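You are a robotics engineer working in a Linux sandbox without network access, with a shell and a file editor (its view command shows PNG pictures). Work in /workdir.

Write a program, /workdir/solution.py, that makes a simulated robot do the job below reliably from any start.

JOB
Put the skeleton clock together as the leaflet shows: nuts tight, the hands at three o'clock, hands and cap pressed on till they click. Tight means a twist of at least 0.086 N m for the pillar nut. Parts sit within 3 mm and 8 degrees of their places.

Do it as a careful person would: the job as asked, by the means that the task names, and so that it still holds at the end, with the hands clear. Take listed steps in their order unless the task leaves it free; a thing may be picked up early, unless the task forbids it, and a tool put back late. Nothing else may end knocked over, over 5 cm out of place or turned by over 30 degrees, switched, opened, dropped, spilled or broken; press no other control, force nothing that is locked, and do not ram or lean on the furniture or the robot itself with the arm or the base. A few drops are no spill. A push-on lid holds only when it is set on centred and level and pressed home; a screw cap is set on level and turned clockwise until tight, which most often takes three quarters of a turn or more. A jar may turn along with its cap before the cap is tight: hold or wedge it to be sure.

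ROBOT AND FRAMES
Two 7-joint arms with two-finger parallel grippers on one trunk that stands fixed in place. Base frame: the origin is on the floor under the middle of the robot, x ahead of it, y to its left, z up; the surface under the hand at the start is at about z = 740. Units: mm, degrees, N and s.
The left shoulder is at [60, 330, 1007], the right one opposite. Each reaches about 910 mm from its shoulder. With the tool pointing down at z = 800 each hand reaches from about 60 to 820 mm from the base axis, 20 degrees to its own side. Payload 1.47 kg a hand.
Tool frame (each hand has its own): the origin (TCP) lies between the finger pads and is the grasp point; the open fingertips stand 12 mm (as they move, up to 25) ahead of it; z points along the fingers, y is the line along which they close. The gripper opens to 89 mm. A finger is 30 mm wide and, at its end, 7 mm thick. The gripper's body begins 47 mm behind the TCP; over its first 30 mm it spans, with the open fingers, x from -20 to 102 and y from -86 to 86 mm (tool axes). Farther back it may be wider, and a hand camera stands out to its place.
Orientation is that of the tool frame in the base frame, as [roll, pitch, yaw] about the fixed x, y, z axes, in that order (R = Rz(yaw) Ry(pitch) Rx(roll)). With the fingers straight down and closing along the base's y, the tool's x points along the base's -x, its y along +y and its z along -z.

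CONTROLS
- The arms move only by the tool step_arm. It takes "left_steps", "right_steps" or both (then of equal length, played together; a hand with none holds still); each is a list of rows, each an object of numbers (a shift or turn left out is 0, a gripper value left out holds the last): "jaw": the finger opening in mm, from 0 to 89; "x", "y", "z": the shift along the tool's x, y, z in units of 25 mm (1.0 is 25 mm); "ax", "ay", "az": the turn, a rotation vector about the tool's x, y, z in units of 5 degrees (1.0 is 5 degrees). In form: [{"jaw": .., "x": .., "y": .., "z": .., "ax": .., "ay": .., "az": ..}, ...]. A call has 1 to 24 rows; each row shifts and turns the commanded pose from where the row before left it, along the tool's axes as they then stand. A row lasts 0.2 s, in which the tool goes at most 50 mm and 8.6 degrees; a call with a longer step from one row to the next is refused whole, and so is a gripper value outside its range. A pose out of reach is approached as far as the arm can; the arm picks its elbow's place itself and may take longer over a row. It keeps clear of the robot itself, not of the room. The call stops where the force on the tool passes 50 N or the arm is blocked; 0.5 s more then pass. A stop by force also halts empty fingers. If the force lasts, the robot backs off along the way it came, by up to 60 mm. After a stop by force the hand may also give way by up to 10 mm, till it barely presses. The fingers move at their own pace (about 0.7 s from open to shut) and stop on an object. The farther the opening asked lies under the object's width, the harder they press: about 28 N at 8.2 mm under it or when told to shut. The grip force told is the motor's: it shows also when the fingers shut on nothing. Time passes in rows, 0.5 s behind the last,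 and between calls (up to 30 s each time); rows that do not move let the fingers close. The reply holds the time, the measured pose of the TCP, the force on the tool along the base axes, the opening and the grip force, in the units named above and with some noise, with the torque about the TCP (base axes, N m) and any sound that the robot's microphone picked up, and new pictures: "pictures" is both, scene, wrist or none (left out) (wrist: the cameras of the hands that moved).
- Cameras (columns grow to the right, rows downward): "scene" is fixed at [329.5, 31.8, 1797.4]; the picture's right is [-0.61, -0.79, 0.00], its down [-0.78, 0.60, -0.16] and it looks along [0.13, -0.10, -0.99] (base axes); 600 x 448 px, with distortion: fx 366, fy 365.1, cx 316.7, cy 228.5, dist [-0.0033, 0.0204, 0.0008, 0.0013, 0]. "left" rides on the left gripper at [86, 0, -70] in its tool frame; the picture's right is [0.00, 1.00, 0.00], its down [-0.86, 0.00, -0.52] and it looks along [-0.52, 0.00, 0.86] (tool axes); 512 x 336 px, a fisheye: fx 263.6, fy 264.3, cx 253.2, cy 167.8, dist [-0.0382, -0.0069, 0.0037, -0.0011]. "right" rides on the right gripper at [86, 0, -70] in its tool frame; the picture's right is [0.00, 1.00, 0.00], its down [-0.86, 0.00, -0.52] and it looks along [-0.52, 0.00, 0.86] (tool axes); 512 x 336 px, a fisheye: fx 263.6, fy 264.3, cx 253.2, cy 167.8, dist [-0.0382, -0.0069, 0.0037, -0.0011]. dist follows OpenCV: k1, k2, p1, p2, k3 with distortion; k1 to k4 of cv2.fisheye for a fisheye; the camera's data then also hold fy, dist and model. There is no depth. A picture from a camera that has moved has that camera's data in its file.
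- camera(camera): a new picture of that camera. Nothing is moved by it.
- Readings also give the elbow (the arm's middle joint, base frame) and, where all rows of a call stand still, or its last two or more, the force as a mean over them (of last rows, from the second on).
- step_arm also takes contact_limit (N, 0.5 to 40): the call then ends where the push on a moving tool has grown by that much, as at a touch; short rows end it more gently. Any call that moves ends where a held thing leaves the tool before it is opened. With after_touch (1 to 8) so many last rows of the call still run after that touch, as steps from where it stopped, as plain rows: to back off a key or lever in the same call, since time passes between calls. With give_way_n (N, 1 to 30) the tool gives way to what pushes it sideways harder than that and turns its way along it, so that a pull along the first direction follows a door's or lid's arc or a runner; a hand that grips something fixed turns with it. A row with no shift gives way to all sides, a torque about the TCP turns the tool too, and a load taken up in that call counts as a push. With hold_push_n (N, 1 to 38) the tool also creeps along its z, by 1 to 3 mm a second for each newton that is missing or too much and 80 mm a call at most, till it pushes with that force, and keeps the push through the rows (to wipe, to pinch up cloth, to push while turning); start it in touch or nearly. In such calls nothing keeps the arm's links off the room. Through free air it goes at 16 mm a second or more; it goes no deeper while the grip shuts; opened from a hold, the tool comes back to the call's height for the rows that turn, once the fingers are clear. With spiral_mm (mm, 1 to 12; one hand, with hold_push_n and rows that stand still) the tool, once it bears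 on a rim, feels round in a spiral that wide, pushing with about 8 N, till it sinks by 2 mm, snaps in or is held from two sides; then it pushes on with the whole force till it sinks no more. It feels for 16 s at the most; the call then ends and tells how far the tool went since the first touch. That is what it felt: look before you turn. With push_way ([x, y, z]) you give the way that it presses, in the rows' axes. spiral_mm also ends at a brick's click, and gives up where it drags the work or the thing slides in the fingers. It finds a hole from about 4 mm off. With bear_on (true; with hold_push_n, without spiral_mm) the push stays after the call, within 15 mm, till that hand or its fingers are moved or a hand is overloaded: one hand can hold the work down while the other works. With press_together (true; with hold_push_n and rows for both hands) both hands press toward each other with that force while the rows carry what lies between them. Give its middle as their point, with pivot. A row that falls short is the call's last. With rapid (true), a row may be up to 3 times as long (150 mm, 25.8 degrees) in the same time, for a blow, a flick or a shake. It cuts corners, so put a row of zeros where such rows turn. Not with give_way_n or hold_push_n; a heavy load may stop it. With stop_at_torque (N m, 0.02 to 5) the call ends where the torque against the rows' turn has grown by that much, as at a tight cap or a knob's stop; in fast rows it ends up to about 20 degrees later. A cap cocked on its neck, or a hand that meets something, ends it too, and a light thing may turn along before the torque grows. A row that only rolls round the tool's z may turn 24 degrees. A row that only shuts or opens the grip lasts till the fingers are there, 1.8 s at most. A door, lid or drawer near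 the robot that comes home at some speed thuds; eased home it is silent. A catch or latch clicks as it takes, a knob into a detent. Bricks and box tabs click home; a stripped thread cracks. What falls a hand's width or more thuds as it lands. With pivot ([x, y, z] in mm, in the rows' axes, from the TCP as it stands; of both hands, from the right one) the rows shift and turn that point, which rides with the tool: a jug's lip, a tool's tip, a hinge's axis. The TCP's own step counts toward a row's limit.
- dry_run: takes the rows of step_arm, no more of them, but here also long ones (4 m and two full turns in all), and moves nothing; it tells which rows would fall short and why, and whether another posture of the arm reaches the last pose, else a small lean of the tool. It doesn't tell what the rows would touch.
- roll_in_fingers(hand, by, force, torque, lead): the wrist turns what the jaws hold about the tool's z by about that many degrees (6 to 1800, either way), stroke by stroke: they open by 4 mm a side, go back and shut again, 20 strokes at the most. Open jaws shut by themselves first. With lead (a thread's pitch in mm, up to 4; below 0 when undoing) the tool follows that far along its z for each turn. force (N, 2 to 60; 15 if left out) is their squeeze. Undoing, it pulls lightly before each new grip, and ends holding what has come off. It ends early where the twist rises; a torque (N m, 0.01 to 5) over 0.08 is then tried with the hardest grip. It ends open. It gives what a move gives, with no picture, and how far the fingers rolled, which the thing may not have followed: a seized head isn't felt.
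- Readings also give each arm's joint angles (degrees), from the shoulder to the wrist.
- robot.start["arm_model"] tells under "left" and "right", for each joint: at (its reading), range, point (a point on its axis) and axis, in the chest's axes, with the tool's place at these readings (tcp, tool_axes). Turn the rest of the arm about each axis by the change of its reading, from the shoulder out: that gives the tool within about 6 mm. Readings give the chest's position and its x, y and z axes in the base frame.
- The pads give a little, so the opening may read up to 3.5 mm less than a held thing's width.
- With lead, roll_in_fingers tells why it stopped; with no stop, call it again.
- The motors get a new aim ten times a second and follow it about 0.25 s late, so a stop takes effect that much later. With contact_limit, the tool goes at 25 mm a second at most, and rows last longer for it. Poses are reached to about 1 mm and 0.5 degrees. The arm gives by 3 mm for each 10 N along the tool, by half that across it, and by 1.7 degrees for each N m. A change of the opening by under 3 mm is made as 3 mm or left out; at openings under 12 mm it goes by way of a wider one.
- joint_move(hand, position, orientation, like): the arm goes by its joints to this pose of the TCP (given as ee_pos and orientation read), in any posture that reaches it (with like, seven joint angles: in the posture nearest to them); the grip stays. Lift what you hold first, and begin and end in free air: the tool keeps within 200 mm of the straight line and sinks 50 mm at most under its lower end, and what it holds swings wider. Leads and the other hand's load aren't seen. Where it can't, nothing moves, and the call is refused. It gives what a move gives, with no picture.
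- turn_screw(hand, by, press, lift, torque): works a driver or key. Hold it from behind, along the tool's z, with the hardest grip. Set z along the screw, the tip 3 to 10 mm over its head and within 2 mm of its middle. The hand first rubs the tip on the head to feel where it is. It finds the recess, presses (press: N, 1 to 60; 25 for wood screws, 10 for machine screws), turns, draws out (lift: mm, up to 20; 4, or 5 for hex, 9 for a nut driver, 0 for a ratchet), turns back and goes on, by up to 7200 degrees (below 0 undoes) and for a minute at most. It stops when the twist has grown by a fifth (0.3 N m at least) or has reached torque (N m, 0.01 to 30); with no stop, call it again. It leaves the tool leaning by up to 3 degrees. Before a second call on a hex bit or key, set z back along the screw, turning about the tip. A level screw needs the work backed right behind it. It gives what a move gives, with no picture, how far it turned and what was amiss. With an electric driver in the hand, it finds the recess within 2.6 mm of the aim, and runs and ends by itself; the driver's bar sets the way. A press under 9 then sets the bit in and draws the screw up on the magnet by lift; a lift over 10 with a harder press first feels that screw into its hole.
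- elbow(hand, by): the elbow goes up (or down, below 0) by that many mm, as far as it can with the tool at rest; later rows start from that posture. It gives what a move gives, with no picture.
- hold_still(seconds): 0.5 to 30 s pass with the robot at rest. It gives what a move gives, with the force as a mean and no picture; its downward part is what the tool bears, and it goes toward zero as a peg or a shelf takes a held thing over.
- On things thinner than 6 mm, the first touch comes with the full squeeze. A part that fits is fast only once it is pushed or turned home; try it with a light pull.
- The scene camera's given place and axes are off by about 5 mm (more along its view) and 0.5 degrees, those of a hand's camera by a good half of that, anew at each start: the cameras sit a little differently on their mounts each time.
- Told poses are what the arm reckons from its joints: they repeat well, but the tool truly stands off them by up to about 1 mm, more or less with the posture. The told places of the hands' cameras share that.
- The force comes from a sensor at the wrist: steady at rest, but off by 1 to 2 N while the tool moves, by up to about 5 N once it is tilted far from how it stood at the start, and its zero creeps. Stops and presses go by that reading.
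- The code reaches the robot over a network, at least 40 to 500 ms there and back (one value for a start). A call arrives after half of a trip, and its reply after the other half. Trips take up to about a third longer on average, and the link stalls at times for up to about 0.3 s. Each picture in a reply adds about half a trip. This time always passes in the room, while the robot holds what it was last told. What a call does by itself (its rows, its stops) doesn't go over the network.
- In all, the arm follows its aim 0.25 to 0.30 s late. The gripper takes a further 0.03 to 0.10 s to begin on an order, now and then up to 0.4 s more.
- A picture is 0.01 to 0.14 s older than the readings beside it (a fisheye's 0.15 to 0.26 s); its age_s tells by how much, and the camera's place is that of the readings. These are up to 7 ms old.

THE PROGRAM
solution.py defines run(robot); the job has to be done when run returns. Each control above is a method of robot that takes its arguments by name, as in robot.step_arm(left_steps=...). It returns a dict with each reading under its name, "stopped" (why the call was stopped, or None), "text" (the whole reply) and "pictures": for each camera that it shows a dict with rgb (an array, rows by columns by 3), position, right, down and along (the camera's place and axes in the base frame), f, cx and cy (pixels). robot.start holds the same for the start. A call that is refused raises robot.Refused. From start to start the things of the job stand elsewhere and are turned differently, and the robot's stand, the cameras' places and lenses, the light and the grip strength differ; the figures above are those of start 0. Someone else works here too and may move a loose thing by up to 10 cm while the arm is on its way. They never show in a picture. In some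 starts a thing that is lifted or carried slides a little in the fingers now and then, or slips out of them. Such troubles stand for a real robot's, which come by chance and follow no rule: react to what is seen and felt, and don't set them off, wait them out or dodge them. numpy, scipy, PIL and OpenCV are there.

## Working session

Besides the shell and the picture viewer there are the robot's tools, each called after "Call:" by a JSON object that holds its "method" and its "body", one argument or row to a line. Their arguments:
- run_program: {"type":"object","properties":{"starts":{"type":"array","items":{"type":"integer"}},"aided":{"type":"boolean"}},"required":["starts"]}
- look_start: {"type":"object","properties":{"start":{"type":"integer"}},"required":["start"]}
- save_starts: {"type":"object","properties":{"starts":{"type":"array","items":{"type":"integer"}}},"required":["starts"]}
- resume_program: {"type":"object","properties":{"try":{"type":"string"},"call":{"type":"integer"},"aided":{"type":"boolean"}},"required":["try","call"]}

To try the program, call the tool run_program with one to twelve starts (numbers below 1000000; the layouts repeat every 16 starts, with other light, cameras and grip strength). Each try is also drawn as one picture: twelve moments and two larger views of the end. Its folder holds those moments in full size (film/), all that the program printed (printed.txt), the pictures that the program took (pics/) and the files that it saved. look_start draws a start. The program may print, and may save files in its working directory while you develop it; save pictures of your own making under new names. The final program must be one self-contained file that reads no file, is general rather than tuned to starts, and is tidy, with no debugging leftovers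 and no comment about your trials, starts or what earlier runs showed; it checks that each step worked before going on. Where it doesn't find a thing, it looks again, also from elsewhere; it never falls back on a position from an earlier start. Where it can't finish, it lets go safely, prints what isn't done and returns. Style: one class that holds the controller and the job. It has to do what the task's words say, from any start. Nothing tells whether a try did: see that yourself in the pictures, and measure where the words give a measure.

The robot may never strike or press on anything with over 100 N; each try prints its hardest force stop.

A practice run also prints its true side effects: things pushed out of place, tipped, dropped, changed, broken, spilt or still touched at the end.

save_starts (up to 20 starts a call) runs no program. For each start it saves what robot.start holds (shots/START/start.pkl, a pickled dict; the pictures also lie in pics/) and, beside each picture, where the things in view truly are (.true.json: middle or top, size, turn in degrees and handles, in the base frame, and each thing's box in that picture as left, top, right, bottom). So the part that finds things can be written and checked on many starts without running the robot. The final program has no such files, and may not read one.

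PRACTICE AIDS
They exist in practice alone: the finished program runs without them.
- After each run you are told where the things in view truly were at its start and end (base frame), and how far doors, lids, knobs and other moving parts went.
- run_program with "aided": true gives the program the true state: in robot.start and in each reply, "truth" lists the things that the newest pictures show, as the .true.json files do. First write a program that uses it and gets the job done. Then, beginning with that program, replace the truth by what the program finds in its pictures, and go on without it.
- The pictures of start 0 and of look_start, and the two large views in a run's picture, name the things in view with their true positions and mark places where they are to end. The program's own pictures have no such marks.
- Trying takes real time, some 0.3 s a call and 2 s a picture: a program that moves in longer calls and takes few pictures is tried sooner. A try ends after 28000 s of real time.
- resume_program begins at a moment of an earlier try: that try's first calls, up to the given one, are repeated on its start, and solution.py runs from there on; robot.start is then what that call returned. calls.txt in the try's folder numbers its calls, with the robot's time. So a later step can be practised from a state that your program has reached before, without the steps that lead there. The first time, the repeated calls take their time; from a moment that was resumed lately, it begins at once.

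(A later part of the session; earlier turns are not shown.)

```bash
cd /workdir; sed -n '/DROP hour hand/,/RESULT GAVE UP minute hand/p' runs/023_start38/log.txt | grep -v "^     [a-z]" | cut -c1-250 | head -150
```

```text
  DROP hour hand table [464.6 145.4 893.7] y13.2 t124.9
== hour hand [c90 t198 cpu59]
    lookout [c93 t202 cpu59] J[97, 15, -50, 90, -14, 61, 55] side 40 ez 1282
  changes c75/c93 [([944.0, -353.0], 0.356), ([880.0, -131.0], 0.354), ([864.0, -53.0], 0.347), ([548.0, 103.0], 0.338), ([872.0, -99.0], 0.331), ([848.0, 123.0], 0.321)]
  traced ['hour hand [556.1 108.5 740.1] y-130.8 t0.0 s0.35 (err [-2.  3. -2.] y-126.0 t90)'] [c118 t254 cpu63] [([545.0, 90.0, 746.0], 90)]
  examine hour hand [556.1 108.5 740.1] y-130.8 t0.0 s0.35 (err [-2.  3. -2.] y-126.0 t90)
   -> right hour hand [554.8 109.9 746. ] y-36.7 t91.9 s0.37 (err [ 1.  1. -1.] y-126.0 t90) [c124 t264 cpu64] J[22, 36, 22, 99, -15, 35, -72] side -47 ez 1217
!! Setback: there is no way to grip the hour hand
  recover [c124 t264 cpu66] [537.7  90.9 822.2] y55.9 t166.9 88.8 J[22, 36, 22, 99, -15, 35, -72] side -47 ez 1217 ["right joints allow a turn about the tool's z of: [290.0, -120.0]"]
== hour hand [c124 t264 cpu66]
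    lookout [c127 t274 cpu66] J[51, 10, 3, 89, -28, 65, 63] side -6 ez 1286
  changes c75/c127 [([552.0, 107.0], 0.416), ([574.0, -23.0], 0.306), ([948.0, -361.0], 0.12), ([870.0, -81.0], 0.096), ([864.0, -37.0], 0.088), ([854.0, 41.0], 0.082)]
  traced [] [c153 t329 cpu70] [([545.0, 90.0, 746.0], 90)]
    joints park [c178 t369 cpu70] J[38, -54, -27, 148, -21, 83, 24] side -146 ez 1218
stock [c195 t391 cpu84] 
  examine hour hand [646.  397.8 751.5] y-113.5 t0.0 s0.41 (err [ 93. 289.  10.] y-126.0 t90)
   -> left hour hand [644.5 399.1 751.5] y-109.5 t0.0 s0.33 (err [ 93. 290.  10.] y-126.0 t90) [c201 t416 cpu85] J[-9, 30, 5, 98, -8, 51, 86] side 11 ez 1234
  grasp hour hand left w 13.4 jaw 29.4 tilt 0 roll 65 cost 5.3
    grasp c203 [ 0.7  0.6 -0. ] [0.  0.  1.1] s0.37 L76
!! Setback: the fingers did not get hold of the hour hand
  recover [c206 t434 cpu93] [641.3 388.4 814.5] y71.6 t179.8 28.8 J[-15, 32, 10, 99, -8, 49, 71] side 22 ez 1228 ["left joints allow a turn about the tool's z of: [270.0, -140.0]"]
== hour hand [c206 t434 cpu93]
  examine hour hand [645.2 399.7 751.5] y-108.3 t0.0 s0.33 (err [ 94. 290.  10.] y-126.0 t90)
   -> left hour hand [644.4 400.5 751.5] y-106.6 t0.0 s0.36 (err [ 93. 291.  10.] y-126.0 t90) [c212 t443 cpu94] J[-38, 36, 37, 98, -22, 54, -67] side 78 ez 1219
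  grasp hour hand left w 13.4 jaw 29.4 tilt 0 roll -112 cost 6.0
    grasp c214 [-0.2  1.3 -0. ] [-0.  -0.   3.8] s0.29 L92
!! Setback: the fingers did not get hold of the hour hand
  recover [c217 t459 cpu101] [640.9 390.8 814.6] y-102.9 t179.7 28.8 J[-40, 39, 41, 98, -31, 54, -90] side 92 ez 1208 ["left joints allow a turn about the tool's z of: [100.0, -310.0]"]
    joints park [c220 t464 cpu101] J[-46, -57, 32, 147, 26, 86, -29] side -177 ez 1205
== hour hand [c221 t466 cpu101]
    lookout [c224 t472 cpu101] J[10, 16, 52, 88, -42, 70, 70] side -49 ez 1281
  changes c75/c224 [([873.0, 323.0], 0.504), ([959.0, 631.0], 0.483), ([865.0, 275.0], 0.443), ([551.0, 107.0], 0.421), ([881.0, 361.0], 0.415), ([897.0, 425.0], 0.383)]
    joints park [c225 t475 cpu101] J[-2, -47, 1, 149, 1, 77, -1] side 6 ez 1246
!! Setback: the arm fell short of its goal
  recover [c237 t501 cpu102] [861.6 632.5 889.5] y25.3 t137.3 88.5 J[-13, 67, -15, 47, 15, 26, 72] side -19 ez 1077 ["left joints allow a turn about the tool's z of: [280.0, -120.0]"]
== hour hand [c237 t501 cpu102]
!! Setback: the arm fell short of its goal
  recover [c238 t505 cpu102] [307.5 328.1 979.7] y1.1 t177.1 88.5 J[2, -49, -3, 154, 0, 73, 1] side 18 ez 1240 ["left joints allow a turn about the tool's z of: [250.0, -260.0]"]
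== hour hand [c238 t505 cpu102]
    joints park [c239 t506 cpu102] J[3, -46, -2, 149, -1, 78, 1] side 11 ez 1248
    lookout [c243 t512 cpu102] J[9, 16, 54, 88, -42, 70, 70] side -50 ez 1281
  changes c75/c243 [([551.0, 105.0], 0.441), ([865.0, 291.0], 0.326), ([575.0, -23.0], 0.317), ([913.0, 497.0], 0.303), ([857.0, 243.0], 0.301), ([881.0, 377.0], 0.299)]
    joints park [c251 t531 cpu103] J[-124, 63, 144, 147, -32, 91, 37] side -218 ez 1177
  traced [] [c270 t573 cpu105] [([545.0, 90.0, 746.0], 90)]
    joints park [c288 t600 cpu105] J[18, -48, -14, 149, -10, 78, 11] side 70 ez 1240
stock [c313 t633 cpu119] 
  examine hour hand [ 850.5 -127.9  750.3] y179.8 t109.4 s0.34 (err [ 303. -198.   -1.] y-126.0 t90)
   -> right None [c319 t657 cpu123] J[6, 58, 13, 63, -12, 35, -76] side -24 ez 1117
    joints park [c344 t701 cpu124] J[18, -48, -14, 149, -10, 78, 11] side -70 ez 1241
stock [c361 t724 cpu137] 
  examine hour hand [899.6 -51.1 752.8] y0.6 t66.4 s0.30 (err [ 361. -121.    3.] y-126.0 t90)
   -> left None [c367 t752 cpu141] J[6, 76, 41, 47, -58, 27, -57] side 57 ez 1041
    joints relax [c374 t767 cpu141] J[-77, -19, 93, 130, 24, 21, 1] side -91 ez 1283
    joints park [c386 t786 cpu141] J[-20, -48, 14, 149, 11, 79, -12] side -74 ez 1240
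stock [c411 t821 cpu155] 
  examine hour hand [850.3  18.5 749.7] y180.0 t111.3 s0.39 (err [303. -92.  -1.] y-126.0 t90)
   -> right None [c417 t846 cpu160] J[7, 70, 32, 51, -37, 36, -67] side -47 ez 1068
!! RESULT GAVE UP hour hand table  [c417 t846 cpu160] [{'name': 'hour hand', 'centre': [545.0, 90.0, 746.0], 'size': [55.0, 13.0, 9.0], 'yaw': -126.0, 'tilt': 90, 'foot_top_z': [738.0, 753.0]}]
  recover [c417 t846 cpu160] [810.5  -6.4 816.6] y29.4 t149.1 88.8 J[7, 70, 32, 51, -37, 36, -67] side -47 ez 1068 ["right joints allow a turn about the tool's z of: [270.0, -110.0]"]
    lookout [c420 t856 cpu160] J[35, 11, 22, 89, -32, 66, 65] side -18 ez 1286
== minute hand [c420 t856 cpu160]
  examine minute hand [803.5  70.3 739.1] y-2.7 t0.1 s0.68 (err [ 1.  0. -1.] y-3.0 t0)
    joints park [c421 t860 cpu160] J[20, -48, -14, 149, -11, 79, 12] side -74 ez 1239
   -> left minute hand [802.7  70.8 739. ] y-3.3 t0.1 s0.72 (err [ 1.  1. -1.] y-3.0 t0) [c428 t873 cpu162] J[-2, 58, 37, 64, -35, 49, -64] side 66 ez 1129
  grasp minute hand left w 13.4 jaw 29.4 tilt 24 roll -16 cost 7.0
    grasp c430 [-0.2 -0.6 -0. ] [-0.   0.  -0.1] s0.67 L205
   held 13.2 [ 0.1 -0.8 -0.1] [ 0.3 -0.1  0.5]
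  place [448.8 161.6 740. ] y0.3 t0.2 tool tilt 24 roll -9
    heard thud, thud, thud
  DROP minute hand table [451.2 160.2 891.3] y103.3 t124.6
== minute hand [c437 t895 cpu163]
    joints park [c438 t897 cpu163] J[16, -48, -12, 149, -9, 78, 9] side 61 ez 1242
    lookout [c442 t904 cpu163] J[10, 15, 52, 88, -41, 70, 70] side -49 ez 1281
  changes c420/c442 [([855.0, 218.0], 0.397), ([959.0, 632.0], 0.394), ([865.0, 284.0], 0.367), ([873.0, 330.0], 0.351), ([937.0, 560.0], 0.316), ([881.0, 368.0], 0.311)]
    joints park [c443 t907 cpu163] J[-2, -46, 1, 149, 1, 77, -2] side 6 ez 1247
    stop [c445 t912 cpu163] stopped in row 19 (left hand): the force on the tool passed its limit at 50 N (the readings are from after the stop); the commanded pose is now the me [ 0.7 -1.  -0.2]
!! Setback: stopped in row 19 (left hand): the force on the tool passed its limit at 50 N (the readings are from after the stop); the commanded pose is now the measured one
  recover [c445 t912 cpu163] [813.5 609.5 876.5] y23.7 t141.1 88.8 J[-15, 52, -8, 72, 7, 17, 69] side -16 ez 1147 ["left joints allow a turn about the tool's z of: [280.0, -130.0]", 'stops so far: 1, the hardest at 50 N', 'stopped in row 19 (left han
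== minute hand [c445 t912 cpu163]
    joints park [c448 t918 cpu163] J[1, -47, -1, 149, -1, 77, 1] side 5 ez 1246
    lookout [c452 t925 cpu163] J[10, 16, 53, 88, -42, 70, 70] side -49 ez 1281
  changes c420/c452 [([801.0, 74.0], 0.277), ([873.0, 318.0], 0.233), ([879.0, 352.0], 0.214), ([865.0, 258.0], 0.206), ([961.0, 632.0], 0.185), ([855.0, 178.0], 0.164)]
    joints park [c453 t928 cpu163] J[-2, -47, 1, 150, 1, 77, -1] side 8 ez 1246
    stop [c473 t968 cpu166] stopped in row 11 (left hand): the force on the tool passed its limit at 72 N (the readings are from after the stop); the commanded pose is now the me [ 0.4 -1.1 -0.7]
!! Setback: stopped in row 11 (left hand): the force on the tool passed its limit at 72 N (the readings are from after the stop); the commanded pose is now the measured one
  recover [c473 t968 cpu166] [856.9 606.3 864. ] y22.8 t139.1 88.8 J[-5, 67, -28, 52, 37, 26, 64] side -44 ez 1078 ["left joints allow a turn about the tool's z of: [280.0, -120.0]", 'stops so far: 2, the hardest at 72 N', 'stopped in row 11 (left ha
== minute hand [c473 t968 cpu166]
    joints park [c476 t974 cpu166] J[29, -51, -21, 149, -16, 80, 18] side 112 ez 1230
    lookout [c480 t982 cpu166] J[9, 16, 54, 88, -42, 70, 70] side -50 ez 1281
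  changes c420/c480 [([801.0, 74.0], 0.284), ([873.0, 328.0], 0.161), ([849.0, 224.0], 0.142), ([657.0, 224.0], 0.136), ([865.0, 258.0], 0.128), ([855.0, 40.0], 0.122)]
    joints park [c481 t986 cpu166] J[-3, -47, 2, 149, 2, 77, -2] side 9 ez 1246
  traced [] [c509 t1038 cpu169] [([184.0, 95.0, 50.0], 90)]
    joints park [c527 t1063 cpu169] J[15, -48, -11, 149, -8, 78, 9] side 56 ez 1242
stock [c552 t1098 cpu192] 
  examine minute hand [ 851.1 -127.9  748.5] y-179.6 t111.3 s0.42 (err [ 662. -190.  693.] y43.0 t90)
   -> right None [c558 t1132 cpu197] J[7, 59, 14, 61, -12, 36, -77] side -24 ez 1112
  examine minute hand [901.1  18.2 762. ] y0.2 t82.5 s0.54 (err [ 720. -111.  702.] y43.0 t90)
   -> right None [c564 t1147 cpu202] J[35, 67, -25, 57, 37, 19, 62] side 47 ez 1079
    joints relax [c579 t1178 cpu202] J[139, 25, -120, 140, 25, 36, 2] side 110 ez 1284
    joints park [c591 t1200 cpu203] J[-10, -47, 8, 149, 6, 78, -6] side 39 ez 1244
stock [c608 t1222 cpu217] 
  examine minute hand [901.1 -55.2 750.2] y179.8 t114.4 s0.31 (err [ 710. -121.  694.] y43.0 t90)
   -> left None [c614 t1249 cpu222] J[5, 75, 42, 50, -59, 26, -55] side 63 ez 1045
    joints relax [c621 t1266 cpu222] J[-76, -21, 92, 129, 26, 22, 0] side -99 ez 1280
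    joints park [c633 t1286 cpu223] J[-21, -49, 16, 149, 12, 79, -13] side -81 ez 1237
stock [c658 t1318 cpu241] 
  examine minute hand [569.1 184.3 745.6] y-0.4 t78.0 s0.31 (err [381.  49. 695.] y39.0 t90)
   -> right None [c665 t1349 cpu253] J[22, 58, 38, 63, -33, 62, -66] side -67 ez 1125
    joints park [c691 t1400 cpu253] J[-2, -47, 2, 150, 2, 77, -2] side 8 ez 1245
stock [c708 t1425 cpu277] 
  examine minute hand [850.8  18.4 748.3] y-179.9 t109.9 s0.33 (err [ 653. -118.  694.] y40.0 t90)
   -> left None [c714 t1462 cpu285] J[0, 73, 46, 53, -55, 39, -60] side 69 ez 1059
    joints relax [c719 t1478 cpu285] J[-42, -21, 68, 135, 18, 36, 14] side -98 ez 1287
    joints park [c733 t1498 cpu285] J[-19, -48, 14, 149, 11, 79, -12] side -72 ez 1240
stock [c758 t1531 cpu309] 
  examine minute hand [902.9 368.1 740. ] y-178.6 t0.0 s0.27 (err [702. 237. 695.] y25.0 t90)
    joints park [c759 t1558 cpu309] J[21, -49, -15, 149, -12, 79, 13] side -80 ez 1238
   -> left minute hand [902.  355.1 745.4] y-0.2 t67.0 s0.30 (err [704. 224. 698.] y25.0 t90) [c766 t1572 cpu310] J[-19, 65, 29, 59, -36, 32, -66] side 54 ez 1088
!! Setback: there is no way to grip the minute hand
  recover [c766 t1572 cpu311] [863.3 351.4 813.4] y-4.1 t149.3 88.8 J[-19, 65, 29, 59, -36, 32, -66] side 54 ez 1088 ["left joints allow a turn about the tool's z of: [120.0, -280.0]", 'stops so far: 2, the hardest at 72 N']
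    joints park [c767 t1578 cpu311] J[-38, -54, 27, 148, 22, 83, -24] side -147 ez 1218
!! RESULT GAVE UP minute hand table  [c768 t1579 cpu311] [{'name': 'minute hand', 'centre': [202.0, 97.0, 49.0], 'size': [13.0, 81.0, 9.0], 'yaw': 25.0, 'tilt': 90, 'foot_top_z': [39.0, 60.0]}]
```

```bash
cd /workdir; sed -n '/RESULT fitted escape/,$p' runs/023_start33/log.txt | grep -v "^     [a-z]\|joints\|lookout" | cut -c1-230 | head -120
```

```text
!! RESULT fitted escape wheel clock 185
== blued anchor [c319 t754 cpu61]
  examine blued anchor [752.9 -59.8 740.1] y113.0 t0.0 s0.68 (err [ 1. -1.  1.] y112.0 t0)
   -> right blued anchor [752.8 -59.8 739.9] y112.3 t0.0 s0.62 (err [ 1. -1.  0.] y112.0 t0) [c325 t770 cpu64] J[10, 52, 16, 67, -12, 50, -76] side -30 ez 1149
  grasp blued anchor right w 12.0 jaw 28.0 tilt 12 roll -31 cost 2.5
    grasp c327 [ 0.5 -0.1  0.1] [0.  0.  0.7] s0.66 L248
   held 11.9 [-0.5 -0.3 -1.3] [-0.3  0.4  0.4]
  DROP blued anchor clock [561.3  47.5 940.1] y-42.0 t175.4
== blued anchor [c334 t794 cpu65]
  changes c319/c337 [([560.0, 19.0], 0.942), ([768.0, -63.0], 0.378)]
  traced ['blued anchor [576.   19.7 758.4] y-156.8 t0.0 s0.34 (err [12.  8.  4.] y-136.0 t112)'] [c345 t818 cpu67] [([561.0, 11.0, 774.0], 112)]
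  examine blued anchor [576.   19.7 758.4] y-156.8 t0.0 s0.34 (err [12.  8.  4.] y-136.0 t112)
   -> right None [c352 t834 cpu73] J[48, 19, -13, 129, -1, 2, 84] side 18 ez 1268
stock [c394 t917 cpu91] 
  examine blued anchor [ 490.3 -230.7  740. ] y0.0 t0.0 s1.00 (err [ -67. -242.  -14.] y-136.0 t112)
   -> left None [c408 t997 cpu133] J[32, 38, 24, 80, -22, 53, 89] side 46 ez 1208
  examine blued anchor [ 746.3 -230.7  740. ] y0.0 t0.0 s1.00 (err [ 189. -242.  -14.] y-136.0 t112)
   -> right None [c416 t1020 cpu141] J[-9, 59, 33, 55, -26, 72, -70] side -47 ez 1120
  examine blued anchor [746.3 -78.7 740. ] y0.0 t0.0 s1.00 (err [189. -90. -14.] y-136.0 t112)
   -> right None [c422 t1043 cpu148] J[19, 56, 4, 55, -8, 63, 84] side -7 ez 1125
  examine blued anchor [466.3 223.3 740. ] y0.0 t0.0 s1.00 (err [-91. 212. -14.] y-136.0 t112)
   -> right None [c425 t1058 cpu150] J[36, 19, 13, 119, -20, 12, 93] side -24 ez 1269
  changes c319/c428 [([562.0, 17.0], 1.014), ([768.0, -63.0], 0.371)]
  traced ['blued anchor [589.   20.4 762.1] y-137.9 t68.6 s0.48 (err [12. -0. -4.] y-136.0 t112)'] [c435 t1081 cpu151] [([561.0, 11.0, 774.0], 112)]
  examine blued anchor [589.   20.4 762.1] y-137.9 t68.6 s0.48 (err [12. -0. -4.] y-136.0 t112)
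   -> right blued anchor [553.   28.5 779.6] y-49.5 t120.7 s0.33 (err [ 1.  6. -7.] y-136.0 t112) [c442 t1096 cpu153] J[34, 19, -3, 129, -28, 1, 106] side -6 ez 1267
  grasp blued anchor right w 12.0 jaw 20.0 tilt 10 roll -90 cost 25.0
    grasp c445 [-1.  -0.9  0. ] [-0.   0.  -0.6] s0.54 L157
!! Setback: the fingers did not get hold of the blued anchor
== blued anchor [c448 t1129 cpu172]
  examine blued anchor [552.   27.7 779.6] y-50.2 t120.7 s0.33 (err [-0.  5. -7.] y-136.0 t112)
   -> right blued anchor [553.   28.6 779.1] y-52.3 t117.2 s0.43 (err [ 1.  5. -7.] y-136.0 t112) [c456 t1146 cpu172] J[-7, 25, 39, 124, -36, 15, -55] side -77 ez 1256
  grasp blued anchor right w 12.0 jaw 20.0 tilt 17 roll 91 cost 23.3
    grasp c459 [-0.1  0.3 -0. ] [-0.   0.  -0.2] s0.49 L291
   held 11.9 [0.2 0.3 0.4] [-0.6  0.7  0. ]
  place [357.7 -71.3 748.8] y-150.3 t72.1 tool tilt 36 roll -8
== blued anchor [c469 t1192 cpu188]
  examine blued anchor [358.  -71.1 747.9] y-150.5 t71.9 s0.30 (err [-2. -1.  2.] y120.0 t90)
   -> right blued anchor [360.9 -70.7 746.5] y-149.8 t90.8 s0.57 (err [ 1. -1. -0.] y120.0 t90) [c476 t1206 cpu192] J[24, -5, 17, 147, 8, 37, -87] side 8 ez 1303
  grasp blued anchor right w 12.0 jaw 20.0 tilt 31 roll -12 cost 14.2
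    grasp c478 [-0.1  0.5 -0. ] [-0.  -0.  -0.1] s0.60 L298
   held 11.6 [ 0.3 -0.2 -0.6] [-0.6  0.8  0. ]
  place [345.2 -79.6 742.8] y-150.2 t20.2 tool tilt 40 roll -8
!! Setback: the arm fell short of its goal
== blued anchor [c492 t1248 cpu193]
  examine blued anchor [346.4 -78.6 740. ] y90.2 t0.0 s0.30 (err [15. 30. 12.] y-56.0 t90)
   -> right blued anchor [345.5 -90.3 745.5] y-142.8 t89.0 s0.49 (err [-0.  1. -0.] y-56.0 t90) [c498 t1262 cpu197] J[13, -5, 27, 145, 9, 39, -88] side 12 ez 1303
  grasp blued anchor right w 12.0 jaw 28.0 tilt 29 roll -5 cost 13.5
    grasp c500 [0.7 0.  0. ] [ 0. -0. -1.] s0.59 L303
   held 11.9 [0.5 0.4 0.1] [-0.6  0.8  0.3]
  place [342.8 -74.6 743.1] y-149.5 t20.0 tool tilt 40 roll -8
== blued anchor [c510 t1295 cpu197]
  examine blued anchor [343.6 -74.1 740. ] y-14.9 t0.0 s0.30 (err [33. -1. 11.] y119.0 t90)
   -> right blued anchor [333.4 -68.4 746.7] y-151.3 t90.8 s0.53 (err [ 1. -1.  0.] y119.0 t90) [c517 t1311 cpu201] J[22, -5, 19, 146, 8, 39, -87] side 8 ez 1303
  grasp blued anchor right w 12.0 jaw 20.0 tilt 20 roll -15 cost 15.6
    grasp c519 [ 0.4  0.5 -0.1] [0.  0.  0.1] s0.53 L314
   held 11.9 [-0.   0.6 -0.5] [-0.4  0.7  0.2]
  place [348.6 -77.7 744.7] y-150.2 t32.1 tool tilt 40 roll -8
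== blued anchor [c529 t1342 cpu203]
  examine blued anchor [349.2 -77.6 740. ] y89.9 t0.0 s0.30 (err [15. 31. 12.] y-55.0 t90)
   -> right blued anchor [348.8 -90.5 745.6] y-141.8 t89.0 s0.46 (err [ 0.  0. -0.] y-55.0 t90) [c536 t1358 cpu207] J[30, -4, 10, 145, 6, 39, -86] side 3 ez 1303
  grasp blued anchor right w 12.0 jaw 28.0 tilt 29 roll -3 cost 13.1
    grasp c538 [0.8 0.1 0. ] [-0.  -0.  -0.9] s0.61 L304
   held 11.9 [1.5 0.2 0. ] [-0.2  0.8  0.3]
  place [343.9 -74.  742.4] y-150.4 t23.9 tool tilt 36 roll -8
== blued anchor [c548 t1390 cpu207]
  examine blued anchor [344.3 -74.2 740. ] y-14.9 t0.0 s0.30 (err [21. 13. 12.] y-64.0 t90)
   -> right blued anchor [342.6 -77.4 746.4] y-154.1 t90.8 s0.55 (err [ 0.  0. -0.] y-64.0 t90) [c555 t1404 cpu211] J[17, -5, 24, 146, 8, 39, -88] side 11 ez 1303
  grasp blued anchor right w 12.0 jaw 28.0 tilt 19 roll -21 cost 14.6
    grasp c557 [ 0.6 -0.  -0. ] [-0.   0.  -0.4] s0.61 L326
   held 11.9 [ 0.   0.  -0.1] [-0.4  0.6  0.5]
  place [346.1 -72.7 745.1] y-149.7 t32.1 tool tilt 40 roll -8
== blued anchor [c567 t1436 cpu212]
  examine blued anchor [345.7 -73.  740. ] y-14.6 t0.0 s0.30 (err [33.  1. 11.] y120.0 t90)
   -> right blued anchor [335.2 -68.6 746.6] y-149.9 t90.6 s0.50 (err [ 1. -0.  0.] y120.0 t90) [c574 t1451 cpu216] J[17, -5, 24, 145, 8, 39, -87] side 10 ez 1303
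  grasp blued anchor right w 12.0 jaw 20.0 tilt 20 roll -13 cost 15.6
    grasp c576 [ 0.5  0.6 -0. ] [ 0.   0.  -0.3] s0.52 L315
   held 11.9 [ 0.6 -0.4 -0.9] [-0.6  0.8  0.5]
  place [348.5 -77.6 745. ] y-149.8 t32.0 tool tilt 40 roll -8
!! RESULT GAVE UP blued anchor clock  [c586 t1483 cpu217] [{'name': 'blued anchor', 'centre': [336.0, -105.0, 748.0], 'size': [21.0, 33.0, 39.0], 'yaw': -53.0, 'tilt': 90, 'foot_top_z': [729.0, 767.0]}]
== hour hand [c590 t1490 cpu217]
  examine hour hand [431.9  22.5 740.1] y-86.5 t0.0 s0.76 (err [0. 1. 0.] y-87.0 t0)
   -> right hour hand [432.2  21.8 739.7] y-86.7 t0.1 s0.75 (err [0. 0. 0.] y-87.0 t0) [c596 t1506 cpu219] J[-13, 32, 59, 118, -33, 48, -58] side -118 ez 1241
  grasp hour hand right w 13.4 jaw 29.4 tilt 0 roll 20 cost 2.6
    grasp c598 [ 0.2  0.3 -0.1] [ 0.  -0.   0.2] s0.71 L231
   held 13.3 [-0.   0.1 -0.1] [-0.4  0.7  0.1]
  place [ 357.9 -294.4  740.1] y-150.1 t0.2 tool tilt 0 roll -7
  DROP hour hand table [ 357.9 -294.3  888.9] y133.3 t139.1
== hour hand [c605 t1529 cpu221]
  changes c590/c608 [([850.0, -35.0], 0.405), ([858.0, -143.0], 0.332), ([874.0, -223.0], 0.289), ([882.0, -261.0], 0.285), ([898.0, -317.0], 0.274), ([434.0, -11.0], 0.27)]
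  traced [] [c639 t1607 cpu223] [([328.0, -173.0, 744.0], 0)]
stock [c684 t1695 cpu249] 
  examine hour hand [ 330.  -193.4  740.1] y94.2 t0.0 s0.69 (err [0. 0. 0.] y95.0 t0)
   -> right hour hand [ 330.1 -193.4  739.7] y95.1 t0.1 s0.70 (err [ 0.  0. -0.] y95.0 t0) [c692 t1738 cpu250] J[26, -17, 1, 161, 7, 36, -87] side 1 ez 1302
!! RESULT stood hour hand table 254 [0]
== minute hand [c695 t1746 cpu250]
  examine minute hand [777.5 -12.  739.9] y92.3 t0.2 s0.73 (err [ 2. -1.  0.] y92.0 t0)
   -> right minute hand [776.5 -12.3 739.8] y92.3 t0.3 s0.77 (err [ 1. -1. -0.] y92.0 t0) [c701 t1762 cpu252] J[3, 70, 50, 49, -48, 64, -65] side -61 ez 1075
  grasp minute hand right w 13.4 jaw 29.4 tilt 24 roll -8 cost 5.7
    grasp c703 [ 0.1 -0.1 -0. ] [-0.  -0.   0.1] s0.77 L291
   held 13.3 [-0.2  0.2 -0.3] [-0.5  0.7 -0.1]
  place [ 747.8 -363.6  740.2] y74.9 t0.3 tool tilt 24 roll 3
  DROP minute hand table [ 750.  -363.4  878. ] y-22.5 t127.6
== minute hand [c710 t1785 cpu252]
  changes c695/c717 [([842.0, -451.0], 0.369), ([880.0, -443.0], 0.362), ([850.0, -33.0], 0.32), ([882.0, -253.0], 0.313), ([890.0, -285.0], 0.297), ([874.0, -223.0], 0.283)]
  traced ['minute hand [ 833.  -453.9  746. ] y-84.1 t93.9 s0.44 (err [ 1. -1. -0.] y-174.0 t90)'] [c723 t1814 cpu253] [([866.0, -454.0, 744.0], 90)]
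  examine minute hand [ 833.  -453.9  746. ] y-84.1 t93.9 s0.44 (err [ 1. -1. -0.] y-174.0 t90)
   -> right minute hand [ 832.8 -453.8  745.7] y-83.9 t92.1 s0.44 (err [ 1. -0. -0.] y-174.0 t90) [c729 t1827 cpu254] J[-16, 61, 14, 55, -20, 47, 90] side -25 ez 1106
!! Setback: there is no way to grip the minute hand
== minute hand [c729 t1827 cpu254]
  changes c695/c732 [([840.0, -451.0], 0.354), ([850.0, -31.0], 0.343), ([880.0, -443.0], 0.339), ([848.0, -5.0], 0.331), ([772.0, -11.0], 0.271), ([890.0, 313.0], 0.226)]
  traced [] [c759 t1904 cpu257] [([866.0, -454.0, 744.0], 90)]
stock [c801 t1986 cpu274] 
  examine minute hand [ 490.4 -230.8  740. ] y0.0 t0.0 s1.00 (err [-376.  257.    0.] y-174.0 t90)
   -> left minute hand [ 488.1 -212.6  757. ] y-179.8 t86.2 s0.42 (err [-382.  275.   19.] y-174.0 t90) [c817 t2067 cpu303] J[61, 29, -13, 126, -8, -18, 91] side -20 ez 1237
  examine minute hand [ 488.1 -212.6  757. ] y-179.8 t86.2 s0.42 (err [-382.  275.   19.] y-174.0 t90)
   -> left None [c823 t2083 cpu307] J[15, 20, 33, 117, -148, 6, 137] side 61 ez 1266
stock [c867 t2165 cpu320] 
  examine minute hand [471.7 217.  740. ] y179.8 t0.0 s0.33 (err [-394.  637.    0.] y-174.0 t90)
   -> right None [c870 t2184 cpu320] J[58, 25, -10, 126, -21, -7, 100] side 8 ez 1250
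```

```bash
cd /workdir; cat dev/slips.py; python dev/slips.py 2>&1 | cut -c1-220 | tail -40
```

```text
import glob,re,sys,numpy as np
for f in sorted(glob.glob('/workdir/runs/0*/log.txt')):
    L=open(f).read().split('\n');clock=None;ex=None
    for i,l in enumerate(L):
        m=re.search(r'clock \[\s*([-\d.]+)\s+([-\d.]+)',l)
        if m: clock=np.array([float(m[1]),float(m[2])])
        m=re.search(r'-> \w+ .*?\[\s*([-\d.]+)\s+([-\d.]+).*\[c\d+ t(\d+)',l)
        if m: ex=np.array([float(m[1]),float(m[2])]);t0=int(m[3])
        if 'slipped' in l:
            r=next((k for k in L[i:i+4] if 'recover' in k),None)
            if not r: continue
            m=re.search(r't(\d+) cpu\d+\] \[\s*([-\d.]+)\s+([-\d.]+)\s+([-\d.]+)',r);p=np.array([float(m[k]) for k in (2,3,4)])
            nx=next((k for k in L[i:i+12] if 'examine' in k),'');e=re.search(r'\(err.*',nx)
            print(f.split('/')[3],l[16:32],'z',p[2],'from pick %.0f'%np.linalg.norm(p[:2]-ex),'to clock %.0f'%np.linalg.norm(p[:2]-clock),'dt',int(m[1])-t0,e and e[0])
012_start2 spring barrel sl z 814.2 from pick 196 to clock 451 dt 15 (err [-15. -15.  -0.] y-78.0 t0)
013_start2 copper wheel sli z 825.6 from pick 1 to clock 335 dt 14 (err [-1.  1.  1.] y-176.0 t0)
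013_start2 copper wheel sli z 910.2 from pick 0 to clock 336 dt 15 (err [-6.  5.  4.] y-160.0 t56)
013_start5 spring barrel sl z 812.2 from pick 7 to clock 165 dt 13 None
013_start6 escape wheel sli z 909.5 from pick 1 to clock 394 dt 20 (err [-82. -77.   7.] y-65.0 t69)
015_start0 blued anchor sli z 910.8 from pick 1 to clock 42 dt 16 (err [ 1.  1. -0.] y-84.0 t0)
015_start2 escape wheel sli z 950.2 from pick 95 to clock 89 dt 15 (err [ 75. -11.  60.] y-157.0 t69)
015_start2 blued anchor sli z 829.2 from pick 76 to clock 346 dt 17 (err [ -7. -32.  10.] y93.0 t90)
015_start2 blued anchor sli z 796.1 from pick 38 to clock 307 dt 16 (err [-1. -3.  1.] y92.0 t90)
015_start2 blued anchor sli z 830.9 from pick 38 to clock 306 dt 17 (err [-27.  12.   0.] y-93.0 t90)
015_start2 blued anchor sli z 830.0 from pick 46 to clock 324 dt 18 (err [ 30. -24.   1.] y103.0 t90)
015_start5 pillar nut slipp z 909.5 from pick 97 to clock 95 dt 14 (err [ 47. -24.  11.] y157.0 t90)
015_start6 pillar nut slipp z 782.4 from pick 205 to clock 368 dt 17 (err [ 1.  1. -0.] y-51.0 t0)
015_start9 copper wheel sli z 819.7 from pick 3 to clock 419 dt 14 (err [ 1.  1. -3.] y68.0 t1)
018_start6 hour hand slippe z 795.9 from pick 156 to clock 320 dt 21 (err [-4. 32.  0.] y162.0 t0)
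019_start16 spring barrel sl z 948.5 from pick 1 to clock 362 dt 18 (err [ 15. -20.  -0.] y42.0 t0)
019_start18 centre cap slipp z 909.8 from pick 8 to clock 320 dt 24 (err [ -7. -72.  -8.] y-59.0 t180)
019_start21 centre cap slipp z 909.3 from pick 145 to clock 157 dt 21 (err [-55.  -5.  -1.] y172.0 t90)
019_start25 blued anchor sli z 786.2 from pick 12 to clock 259 dt 18 (err [-2.  1.  1.] y3.0 t90)
019_start25 front plate slip z 909.7 from pick 38 to clock 267 dt 14 (err [13. -4.  0.] y-94.0 t0)
019_start26 spring barrel sl z 921.6 from pick 407 to clock 36 dt 26 (err [-0.  1. -1.] y144.0 t0)
021_start4 spring barrel sl z 832.9 from pick 1 to clock 339 dt 9 (err [ 1. -1.  0.] y167.0 t0)
022_start19 spring barrel sl z 916.1 from pick 1 to clock 201 dt 16 (err [ 1. -1. -0.] y113.0 t0)
022_start19 front plate slip z 791.9 from pick 39 to clock 247 dt 11 (err [ 1. -0.  0.] y-91.0 t0)
022_start27 blued anchor sli z 950.6 from pick 192 to clock 21 dt 25 (err [22. 29. 28.] y-100.0 t90)
022_start29 spring barrel sl z 943.2 from pick 0 to clock 464 dt 18 (err [-0. -1. -0.] y-12.0 t0)
022_start30 great wheel slip z 805.5 from pick 2 to clock 343 dt 18 (err [0. 1. 1.] y-27.0 t0)
022_start31 copper wheel sli z 829.6 from pick 46 to clock 322 dt 17 (err [ 2.  1. -0.] y-107.0 t56)
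022_start38 pillar nut slipp z 864.4 from pick 1 to clock 130 dt 14 (err [-4. 10.  0.] y0.0 t0)
022_start38 hour hand slippe z 787.0 from pick 13 to clock 199 dt 14 (err [10.  5.  7.] y-76.0 t170)
023_start35 escape wheel sli z 948.4 from pick 1 to clock 187 dt 15 (err [-1.  0. -0.] y-94.0 t69)
023_start35 blued anchor sli z 949.7 from pick 1 to clock 242 dt 17 (err [ 3.  6. -1.] y-119.0 t90)
023_start38 blued anchor sli z 829.2 from pick 39 to clock 153 dt 22 (err [-0.  1.  1.] y12.0 t90)
```

```bash
cd /workdir; cat src/g_plan.py src/d_kit.py
```

```text
# ---------------------------------------------------------------- grips and room

HORIZON = 25.          # clearances beyond this many mm are all alike
TIGHT = .3
MOST_LEAN = 62


def waist(width, low, high, tips=None, at=(0, 0), spins=range(0, 360, 15)):
    """A place to grip: its width, the heights between which the pads bear, the fingertips' height when fitting."""
    return Record(width=width, low=low, high=high, tips=tips, at=at, spins=spins)


WAISTS = {
    'spring barrel': [waist(12, 13, 39, 28), waist(42.6, 3, 13)],
    'great wheel': [waist(12, 18, 39, 29), waist(12, 5, 16), waist(48, 16, 18)],
    'copper wheel': [waist(12, 23, 39, 29.5), waist(12, 0, 14.5), waist(40, 21, 23)],
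    'escape wheel': [waist(12, 28, 39, 30.8), waist(12, 0, 19), waist(31.2, 26, 28)],
    'blued anchor': [waist(12, 28.4, 39, 31), waist(12, 0, 26)],
    'front plate': [waist(15, 0, 3.9, .5, np.multiply(at, .55), (heading(at), heading(at) + 180)) for at in PILLARS[1:]]
                   + [waist(15, 0, 3.9, .5, (0, -39), (90, -90))],
    'pillar nut': [waist(20, 0, 11, 2.5)],
    'small wheel': [waist(12, 1.5, 13.5, 5), waist(31.4, 0, 1.5)],
    'hour wheel': [waist(12, 6, 24.8, 15), waist(38, 4, 6)],
    'enamel dial': [waist(33.6, 0, 8.2, 1.5, polar(69, angle), (angle + 90, angle - 90)) for angle in range(0, 360, 30)],
    **{name: [waist(13.4, 0, 8.6),          # to fit it, one fingertip lies over the root of the blade
              waist(13.4, 0, 8.6, 3., spins=[way + side + off for side in (90, -90) for off in range(-30, 31, 15)])]
       for name, way in HANDS.items()},
    'centre cap': [waist(13.6, 0, 8, 2)],
    'clock': [waist(4.6, FLOOR, CENTRE_TOP, 62)] + [waist(11, FLOOR, 60, 45, at) for at in PILLARS]
             + [waist(10, FLOOR, 80, 62, at) for at in DIAL_POSTS],
}


def straight_grips(name):
    """Grips from above along the part's bore, each a tool pose in the part's frame."""
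    return [Record(pose=downward((*place.at, place.tips + tip_at(place.width)), spin), width=place.width)
            for place in WAISTS[name] if place.tips for spin in place.spins]


def grips_round(place):
    """Grips across a waist: the pose, its lean about the closing line, and how unsafe it is."""
    tip, length = tip_at(place.width), place.high - place.low
    line, inset = np.outer(np.linspace(place.low, place.high, 20), Z), min(2, length / 2)
    for height in np.linspace(place.low + inset, place.high - inset, 1 + int(length / 7) + (length > 4)):
        for lean, aside, depth in itertools.product(range(-180, 180, 12), (-12, -6, 0, 6, 12), (.5, 3, 6.5)):
            pose = downward((0, 0, height), 0) @ turn(Y, lean) @ shift(aside, 0, depth - tip)
            x, _, z = carry(inverse(pose), line).T
            borne = length * ((np.abs(x) < 14.5) & (z < tip) & (z > tip - 22)).mean()
            if borne > min(3, .7 * length):
                yield pose, lean, 10 / (borne + 1) + abs(aside) / 16 + .6 / (depth + .3)


@functools.lru_cache(None)
def slanted_grips(name):
    """All grips of a part as stacks: tool poses, widths, how unsafe each is, the least cost of setting down."""
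    poses, facts = [], []
    for place in WAISTS[name]:
        spins = np.array([shift(*place.at) @ turn(Z, spin) for spin in place.spins])
        for pose, lean, risk in grips_round(place):
            undone = min(abs(lean), 56)
            poses.append(spins @ pose)
            facts += [(place.width, risk, (undone / 30) ** 2 + (abs(lean) - undone) / 4)] * len(spins)
    if name in SMALL:
        height = SHAPES[name].high.max()
        for spin, side, depth in itertools.product(range(0, 360, 12), (90, -90), (0, 2.5)):
            poses.append([shift(z=height / 2) @ turn(Z, spin) @ turn(X, side) @ shift(z=depth - tip_at(height))])
            facts.append((height, 2 - depth / 3, 90 / 4))
    return (np.vstack(poses), *np.array(facts).T)


def clearance(tool, jaw, things, load=None, floor=-np.inf):
    """Least distance from the hand, and its load, to the table and the things; gives up early below `floor`."""
    boxes = hand_boxes(round(jaw))
    points = carry(tool, corners(boxes))
    if load:
        points = np.vstack([points, carry(tool @ load.pose, load.part.shape.cloud[::3])])
    least, into = min(points[:, 2].min() - TABLE, HORIZON), inverse(tool)
    for thing in things:
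        if least < floor:
            break
        near = points[np.linalg.norm(points - middle_of(thing), axis=1) < thing.shape.extent + least + 60]
        if len(near):
            cloud = carry(into @ thing.pose, thing.shape.cloud)
            close = (np.abs(cloud - (25, 0, -140)) < np.add((88, 81, 165), least)).all(1)
            near = carry(inverse(thing.pose), near)
            near = near[near[:, 2] < thing.shape.high.max() + least]
            least = min(least, box_distance(boxes, cloud[close]), distance_to(thing.shape, near).min(initial=np.inf))
    return least


def stance(hand, tool, width, things, openings=(16, 8)):
    """What it costs to bring the open fingers to this pose, and the opening to use; infinite if it can't be done."""
    if not (reachable(hand, tool) and reachable(hand, shift(z=12) @ tool, 2)):
        return np.inf, None
    room, jaw = max((clearance(tool, width + extra, things, floor=TIGHT), width + extra) for extra in openings)
    if room < TIGHT:
        return np.inf, None
    return 6 / min(room, 6) - 1 + (roll_of(hand, tool) / 110) ** 2 + 10 / spare_reach(hand, tool), jaw


def setting_down(shape, grip):
    """How to let a held part down as near to upright as may be: the cost, the tool's lean and its height."""
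    options, hand = [], corners(hand_boxes(round(grip.width) + 10))
    for lean in range(-60, 61, 4):
        tool = downward((0, 0, 0), 0) @ turn(Y, lean)
        part = tool @ inverse(grip.pose)
        foot = (shape.cloud @ part[2, :3]).min() + part[2, 3]
        drop = max(0, foot - (hand @ tool[2, :3]).min() + 1.5)
        options.append(((lean / 30) ** 2 + tilt_of(part) / 4 + drop / 2.5 + max(drop - 4, 0), lean, drop - foot))
    return min(options)


def tried_before(tool, tried):
    return any(np.less(gap(tool, other), (8, 20)).all() for other in tried)


def best_grip(hand, part, things, bound, avoid=()):
    """The cheapest way for this hand to pick the part up so that it can be stood up elsewhere, if under the bound."""
    poses, widths, risks, least_down = slanted_grips(part.name)
    spin = turn(Z, 0 if part.name in KEYED else heading(part.pose[2, :2]))
    tools = part.pose @ spin @ poses
    tilts = np.degrees(np.arccos(np.clip(-tools[:, 2, 2], -1, 1)))
    costs = risks + (tilts / 30) ** 2 + least_down
    kept = np.flatnonzero((tilts < MOST_LEAN) & (spare_reach(hand, tools) > 6))
    kept = kept[(tools[kept, 2, :3] @ corners(hand_boxes(20)).T).min(1) + tools[kept, 2, 3] > TABLE - 2]
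    things = sorted([part, *things], key=lambda thing: np.linalg.norm(middle_of(thing) - middle_of(part)))
    best = None
    for index in kept[np.argsort(costs[kept])]:
        if costs[index] > bound:
            break
        tool, grip = tools[index], Record(pose=spin @ poses[index], width=widths[index])
        shut = box_distance(hand_boxes(grip.width + 1.6)[:8], carry(inverse(grip.pose), part.shape.cloud))
        if shut < .5 or tried_before(tool, avoid):
            continue
        cost, jaw = stance(hand, tool, grip.width, things)
        if costs[index] + cost < bound:
            cost += costs[index] - least_down[index] + setting_down(part.shape, grip)[0]
            if cost < bound:
                bound, best = cost, Record(hand=hand, grip=grip, jaw=jaw, cost=cost)
    return best


# ---------------------------------------------------------------- the kit
# Clock frame: origin on the table under the centre pin, x to three o'clock, y to twelve, z up.
# A part's frame lies at the foot of its bore and is parallel to the clock's once the part is fitted.

TABLE = 740.
BORE = 2.1
PINS = {'barrel': (0, -36.4), 'copper': (31.35, 12.1), 'escape': (17.1, 37.55), 'anchor': (-13.15, 40.4)}
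PILLARS = [(0, 66.6), (56.5, -28.2), (-56.5, -28.2)]
DIAL_POSTS = [polar(72.6, angle) for angle in (15, -75, 165)]
PLATE_PIN = (-24.4, -12.3)
PEGS = [(53, 0)] + [(x, side * y) for x, y in ((103, 48.5), (38, 57.5), (-18.5, 36)) for side in (1, -1)]
FLOOR, PIN_TOP, STUD_TOP, POST_TOP, CENTRE_TOP = 19.1, 59.8, 73., 88., 115.


def clock_back():
    solids = [bar(polar(-92.4, angle), polar(92.4, angle), 38.3, 0, 14.8, edges='top') for angle in range(0, 180, 45)]
    solids += [disc(82.4, 14.8, FLOOR - 1, edges='top')]
    solids += [disc(2.1, FLOOR, PIN_TOP - 1, at, edges='side') for at in PINS.values()]
    solids += [disc(2.3, FLOOR, CENTRE_TOP - 1, edges='side')]
    for at in PILLARS:
        solids += [disc(5.5, FLOOR, 59.4, at, edges='top side'), disc(2.6, 60, STUD_TOP, at, edges='side')]
    for at in DIAL_POSTS:
        solids += [disc(5, FLOOR, 79.4, at, edges='top side'), disc(1.9, 80, POST_TOP, at, edges='side')]
    return shape_of(solids, 4, False)


def tube(low, high, radius=6.):
    return disc(radius, low, high, hole=BORE, edges='top side')


def wheel(radius, inner, top, *pinion, height=39.):
    spokes = disc(.7 * inner, top - 2, top, hole=.7 * inner - .1, edges='')
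    return shape_of([tube(0, height), disc(radius, top - 2, top, hole=inner, edges='top'), spokes, *pinion])


def pointer(direction, length, spade_at, spade):
    return shape_of([disc(6.7, 0, 8.6, hole=BORE),
                     bar((0, 0), polar(length, direction), 1.9, 0, 1.5, end_radius=.75, edges='top'),
                     disc(spade, 0, 1.5, polar(spade_at, direction), edges='top')])


def front_plate():
    solids = [disc(11.3, 0, 3.9, hole=BORE, edges='top'), disc(2.1, 3.9, 16.5, PLATE_PIN, edges='side')]
    for at in PILLARS:
        solids += [bar(np.multiply(at, .16), np.multiply(at, .84), 7.65, 0, 3.9, edges='top'),
                   disc(11, 0, 3.9, at, hole=BORE, edges='top')]
    for name, at in PINS.items():
        root = (0, at[1]) if name in ('escape', 'anchor') else np.multiply(at, .3)
        solids += [bar(root, at, 7.6, 0, 3.9, edges='top'), disc(7.6, 0, 3.9, at, edges='top')]
    return shape_of(solids, 3, False)


def peg_board():
    return shape_of([bar((-133, 0), (133, 0), 80.15, 0, 8, edges='top')]
                    + [disc(2.1, 8, 19, at, edges='top side') for at in PEGS], 6, False)


def rack():
    rails = [bar((-155, y), (155, y), 5, 0, 12, edges='top') for y in (36, -36)]
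    return shape_of(rails + [bar((x, -31), (x, 31), 7, 0, 12, edges='top') for x in (143, 89, -88)], 6, False)


CLOCK, PEG_BOARD, RACK = clock_back(), peg_board(), rack()
LEAFLET = shape_of([bar((0, 0), (305, 0), 215, -40, 0, edges='top')], 8, False)
LEAFLET_SLOPE = 61.
SHAPES = {
    'spring barrel': shape_of([tube(13, 39), disc(21.3, 3, 13, edges='top side'), disc(26.6, 0, 3, edges='top')]),
    'great wheel': wheel(24, 20.3, 17.9, disc(8.4, 0, 5, hole=BORE, edges='side')),
    'copper wheel': wheel(20, 16.3, 23, disc(7.4, 14.5, 21, hole=BORE, edges='side')),
    'escape wheel': wheel(15.6, 11.7, 27.9, disc(7.2, 19, 26, hole=BORE, edges='side')),
    'blued anchor': shape_of([disc(6, 0, 39, hole=BORE), disc(7.5, 26.2, 28.4, hole=5.9, edges='top')]
                             + [bar(polar(4.8, way), polar(19.9, way), 2.4, 26.2, 28.4, edges='top') for way in (47, -55)]),
    'front plate': front_plate(),
    'pillar nut': shape_of([disc(10, 0, 11, hole=BORE)]),
    'small wheel': shape_of([tube(1.5, 13.5), disc(15.7, 0, 1.5, edges='top')]),
    'hour wheel': wheel(19, 15, 6, height=24.8),
    'enamel dial': shape_of([disc(85.5, 0, 7.6, hole=54.9, edges=''), disc(83.7, 7.6, 8.2, hole=54.9, edges='top')]
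                            + [disc(1.9, 8, 8.7, at, edges='top') for at in DIAL_POSTS], 5, False),
    'hour hand': pointer(0, 48, 34.2, 5.2),
    'minute hand': pointer(90, 74.5, 52, 3.9),
    'centre cap': shape_of([disc(6.7, 0, 8, hole=BORE, edges='foot side'), disc(5.6, 8, 12.1, edges='top side')], 2),
}
HUB = shape_of([disc(6.7, 0, 8.6, hole=BORE)])
NUT = 'pillar nut'
HANDS = {'hour hand': 0, 'minute hand': 90}          # where each points at three o'clock
KEYED = ('blued anchor', 'front plate', 'enamel dial', *HANDS)
PUSHED = (*HANDS, 'centre cap')
LEVELS = {'clock': FLOOR, 'great wheel': 37, 'front plate': 64, 'enamel dial': 88}
LARGE = ('enamel dial', 'front plate')
SMALL = [name for name in SHAPES if name not in LARGE]


def step_of(name, at, height, pin_top, proud=0.):
    """A step of the leaflet: the part's seat, how far its pin stands above it, how far it stays above it unforced."""
    return Record(name=name, seat=shift(*at, height), entry=pin_top - height, proud=proud)


STEPS = [step_of('spring barrel', PINS['barrel'], FLOOR, PIN_TOP),
         step_of('great wheel', (0, 0), FLOOR, CENTRE_TOP),
         step_of('copper wheel', PINS['copper'], FLOOR, PIN_TOP),
         step_of('escape wheel', PINS['escape'], FLOOR, PIN_TOP),
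         step_of('blued anchor', PINS['anchor'], FLOOR, PIN_TOP),
         step_of('front plate', (0, 0), 60, CENTRE_TOP),
         *(step_of(NUT, at, 64, STUD_TOP, 4.5) for at in PILLARS),
         step_of('small wheel', PLATE_PIN, 64, 77),
         step_of('hour wheel', (0, 0), 64, CENTRE_TOP),
         step_of('enamel dial', (0, 0), 80, POST_TOP),
         step_of('hour hand', (0, 0), 89.5, CENTRE_TOP, 1.5),
         step_of('minute hand', (0, 0), 99, CENTRE_TOP, 1.5),
         step_of('centre cap', (0, 0), 108, CENTRE_TOP, 1.)]
```

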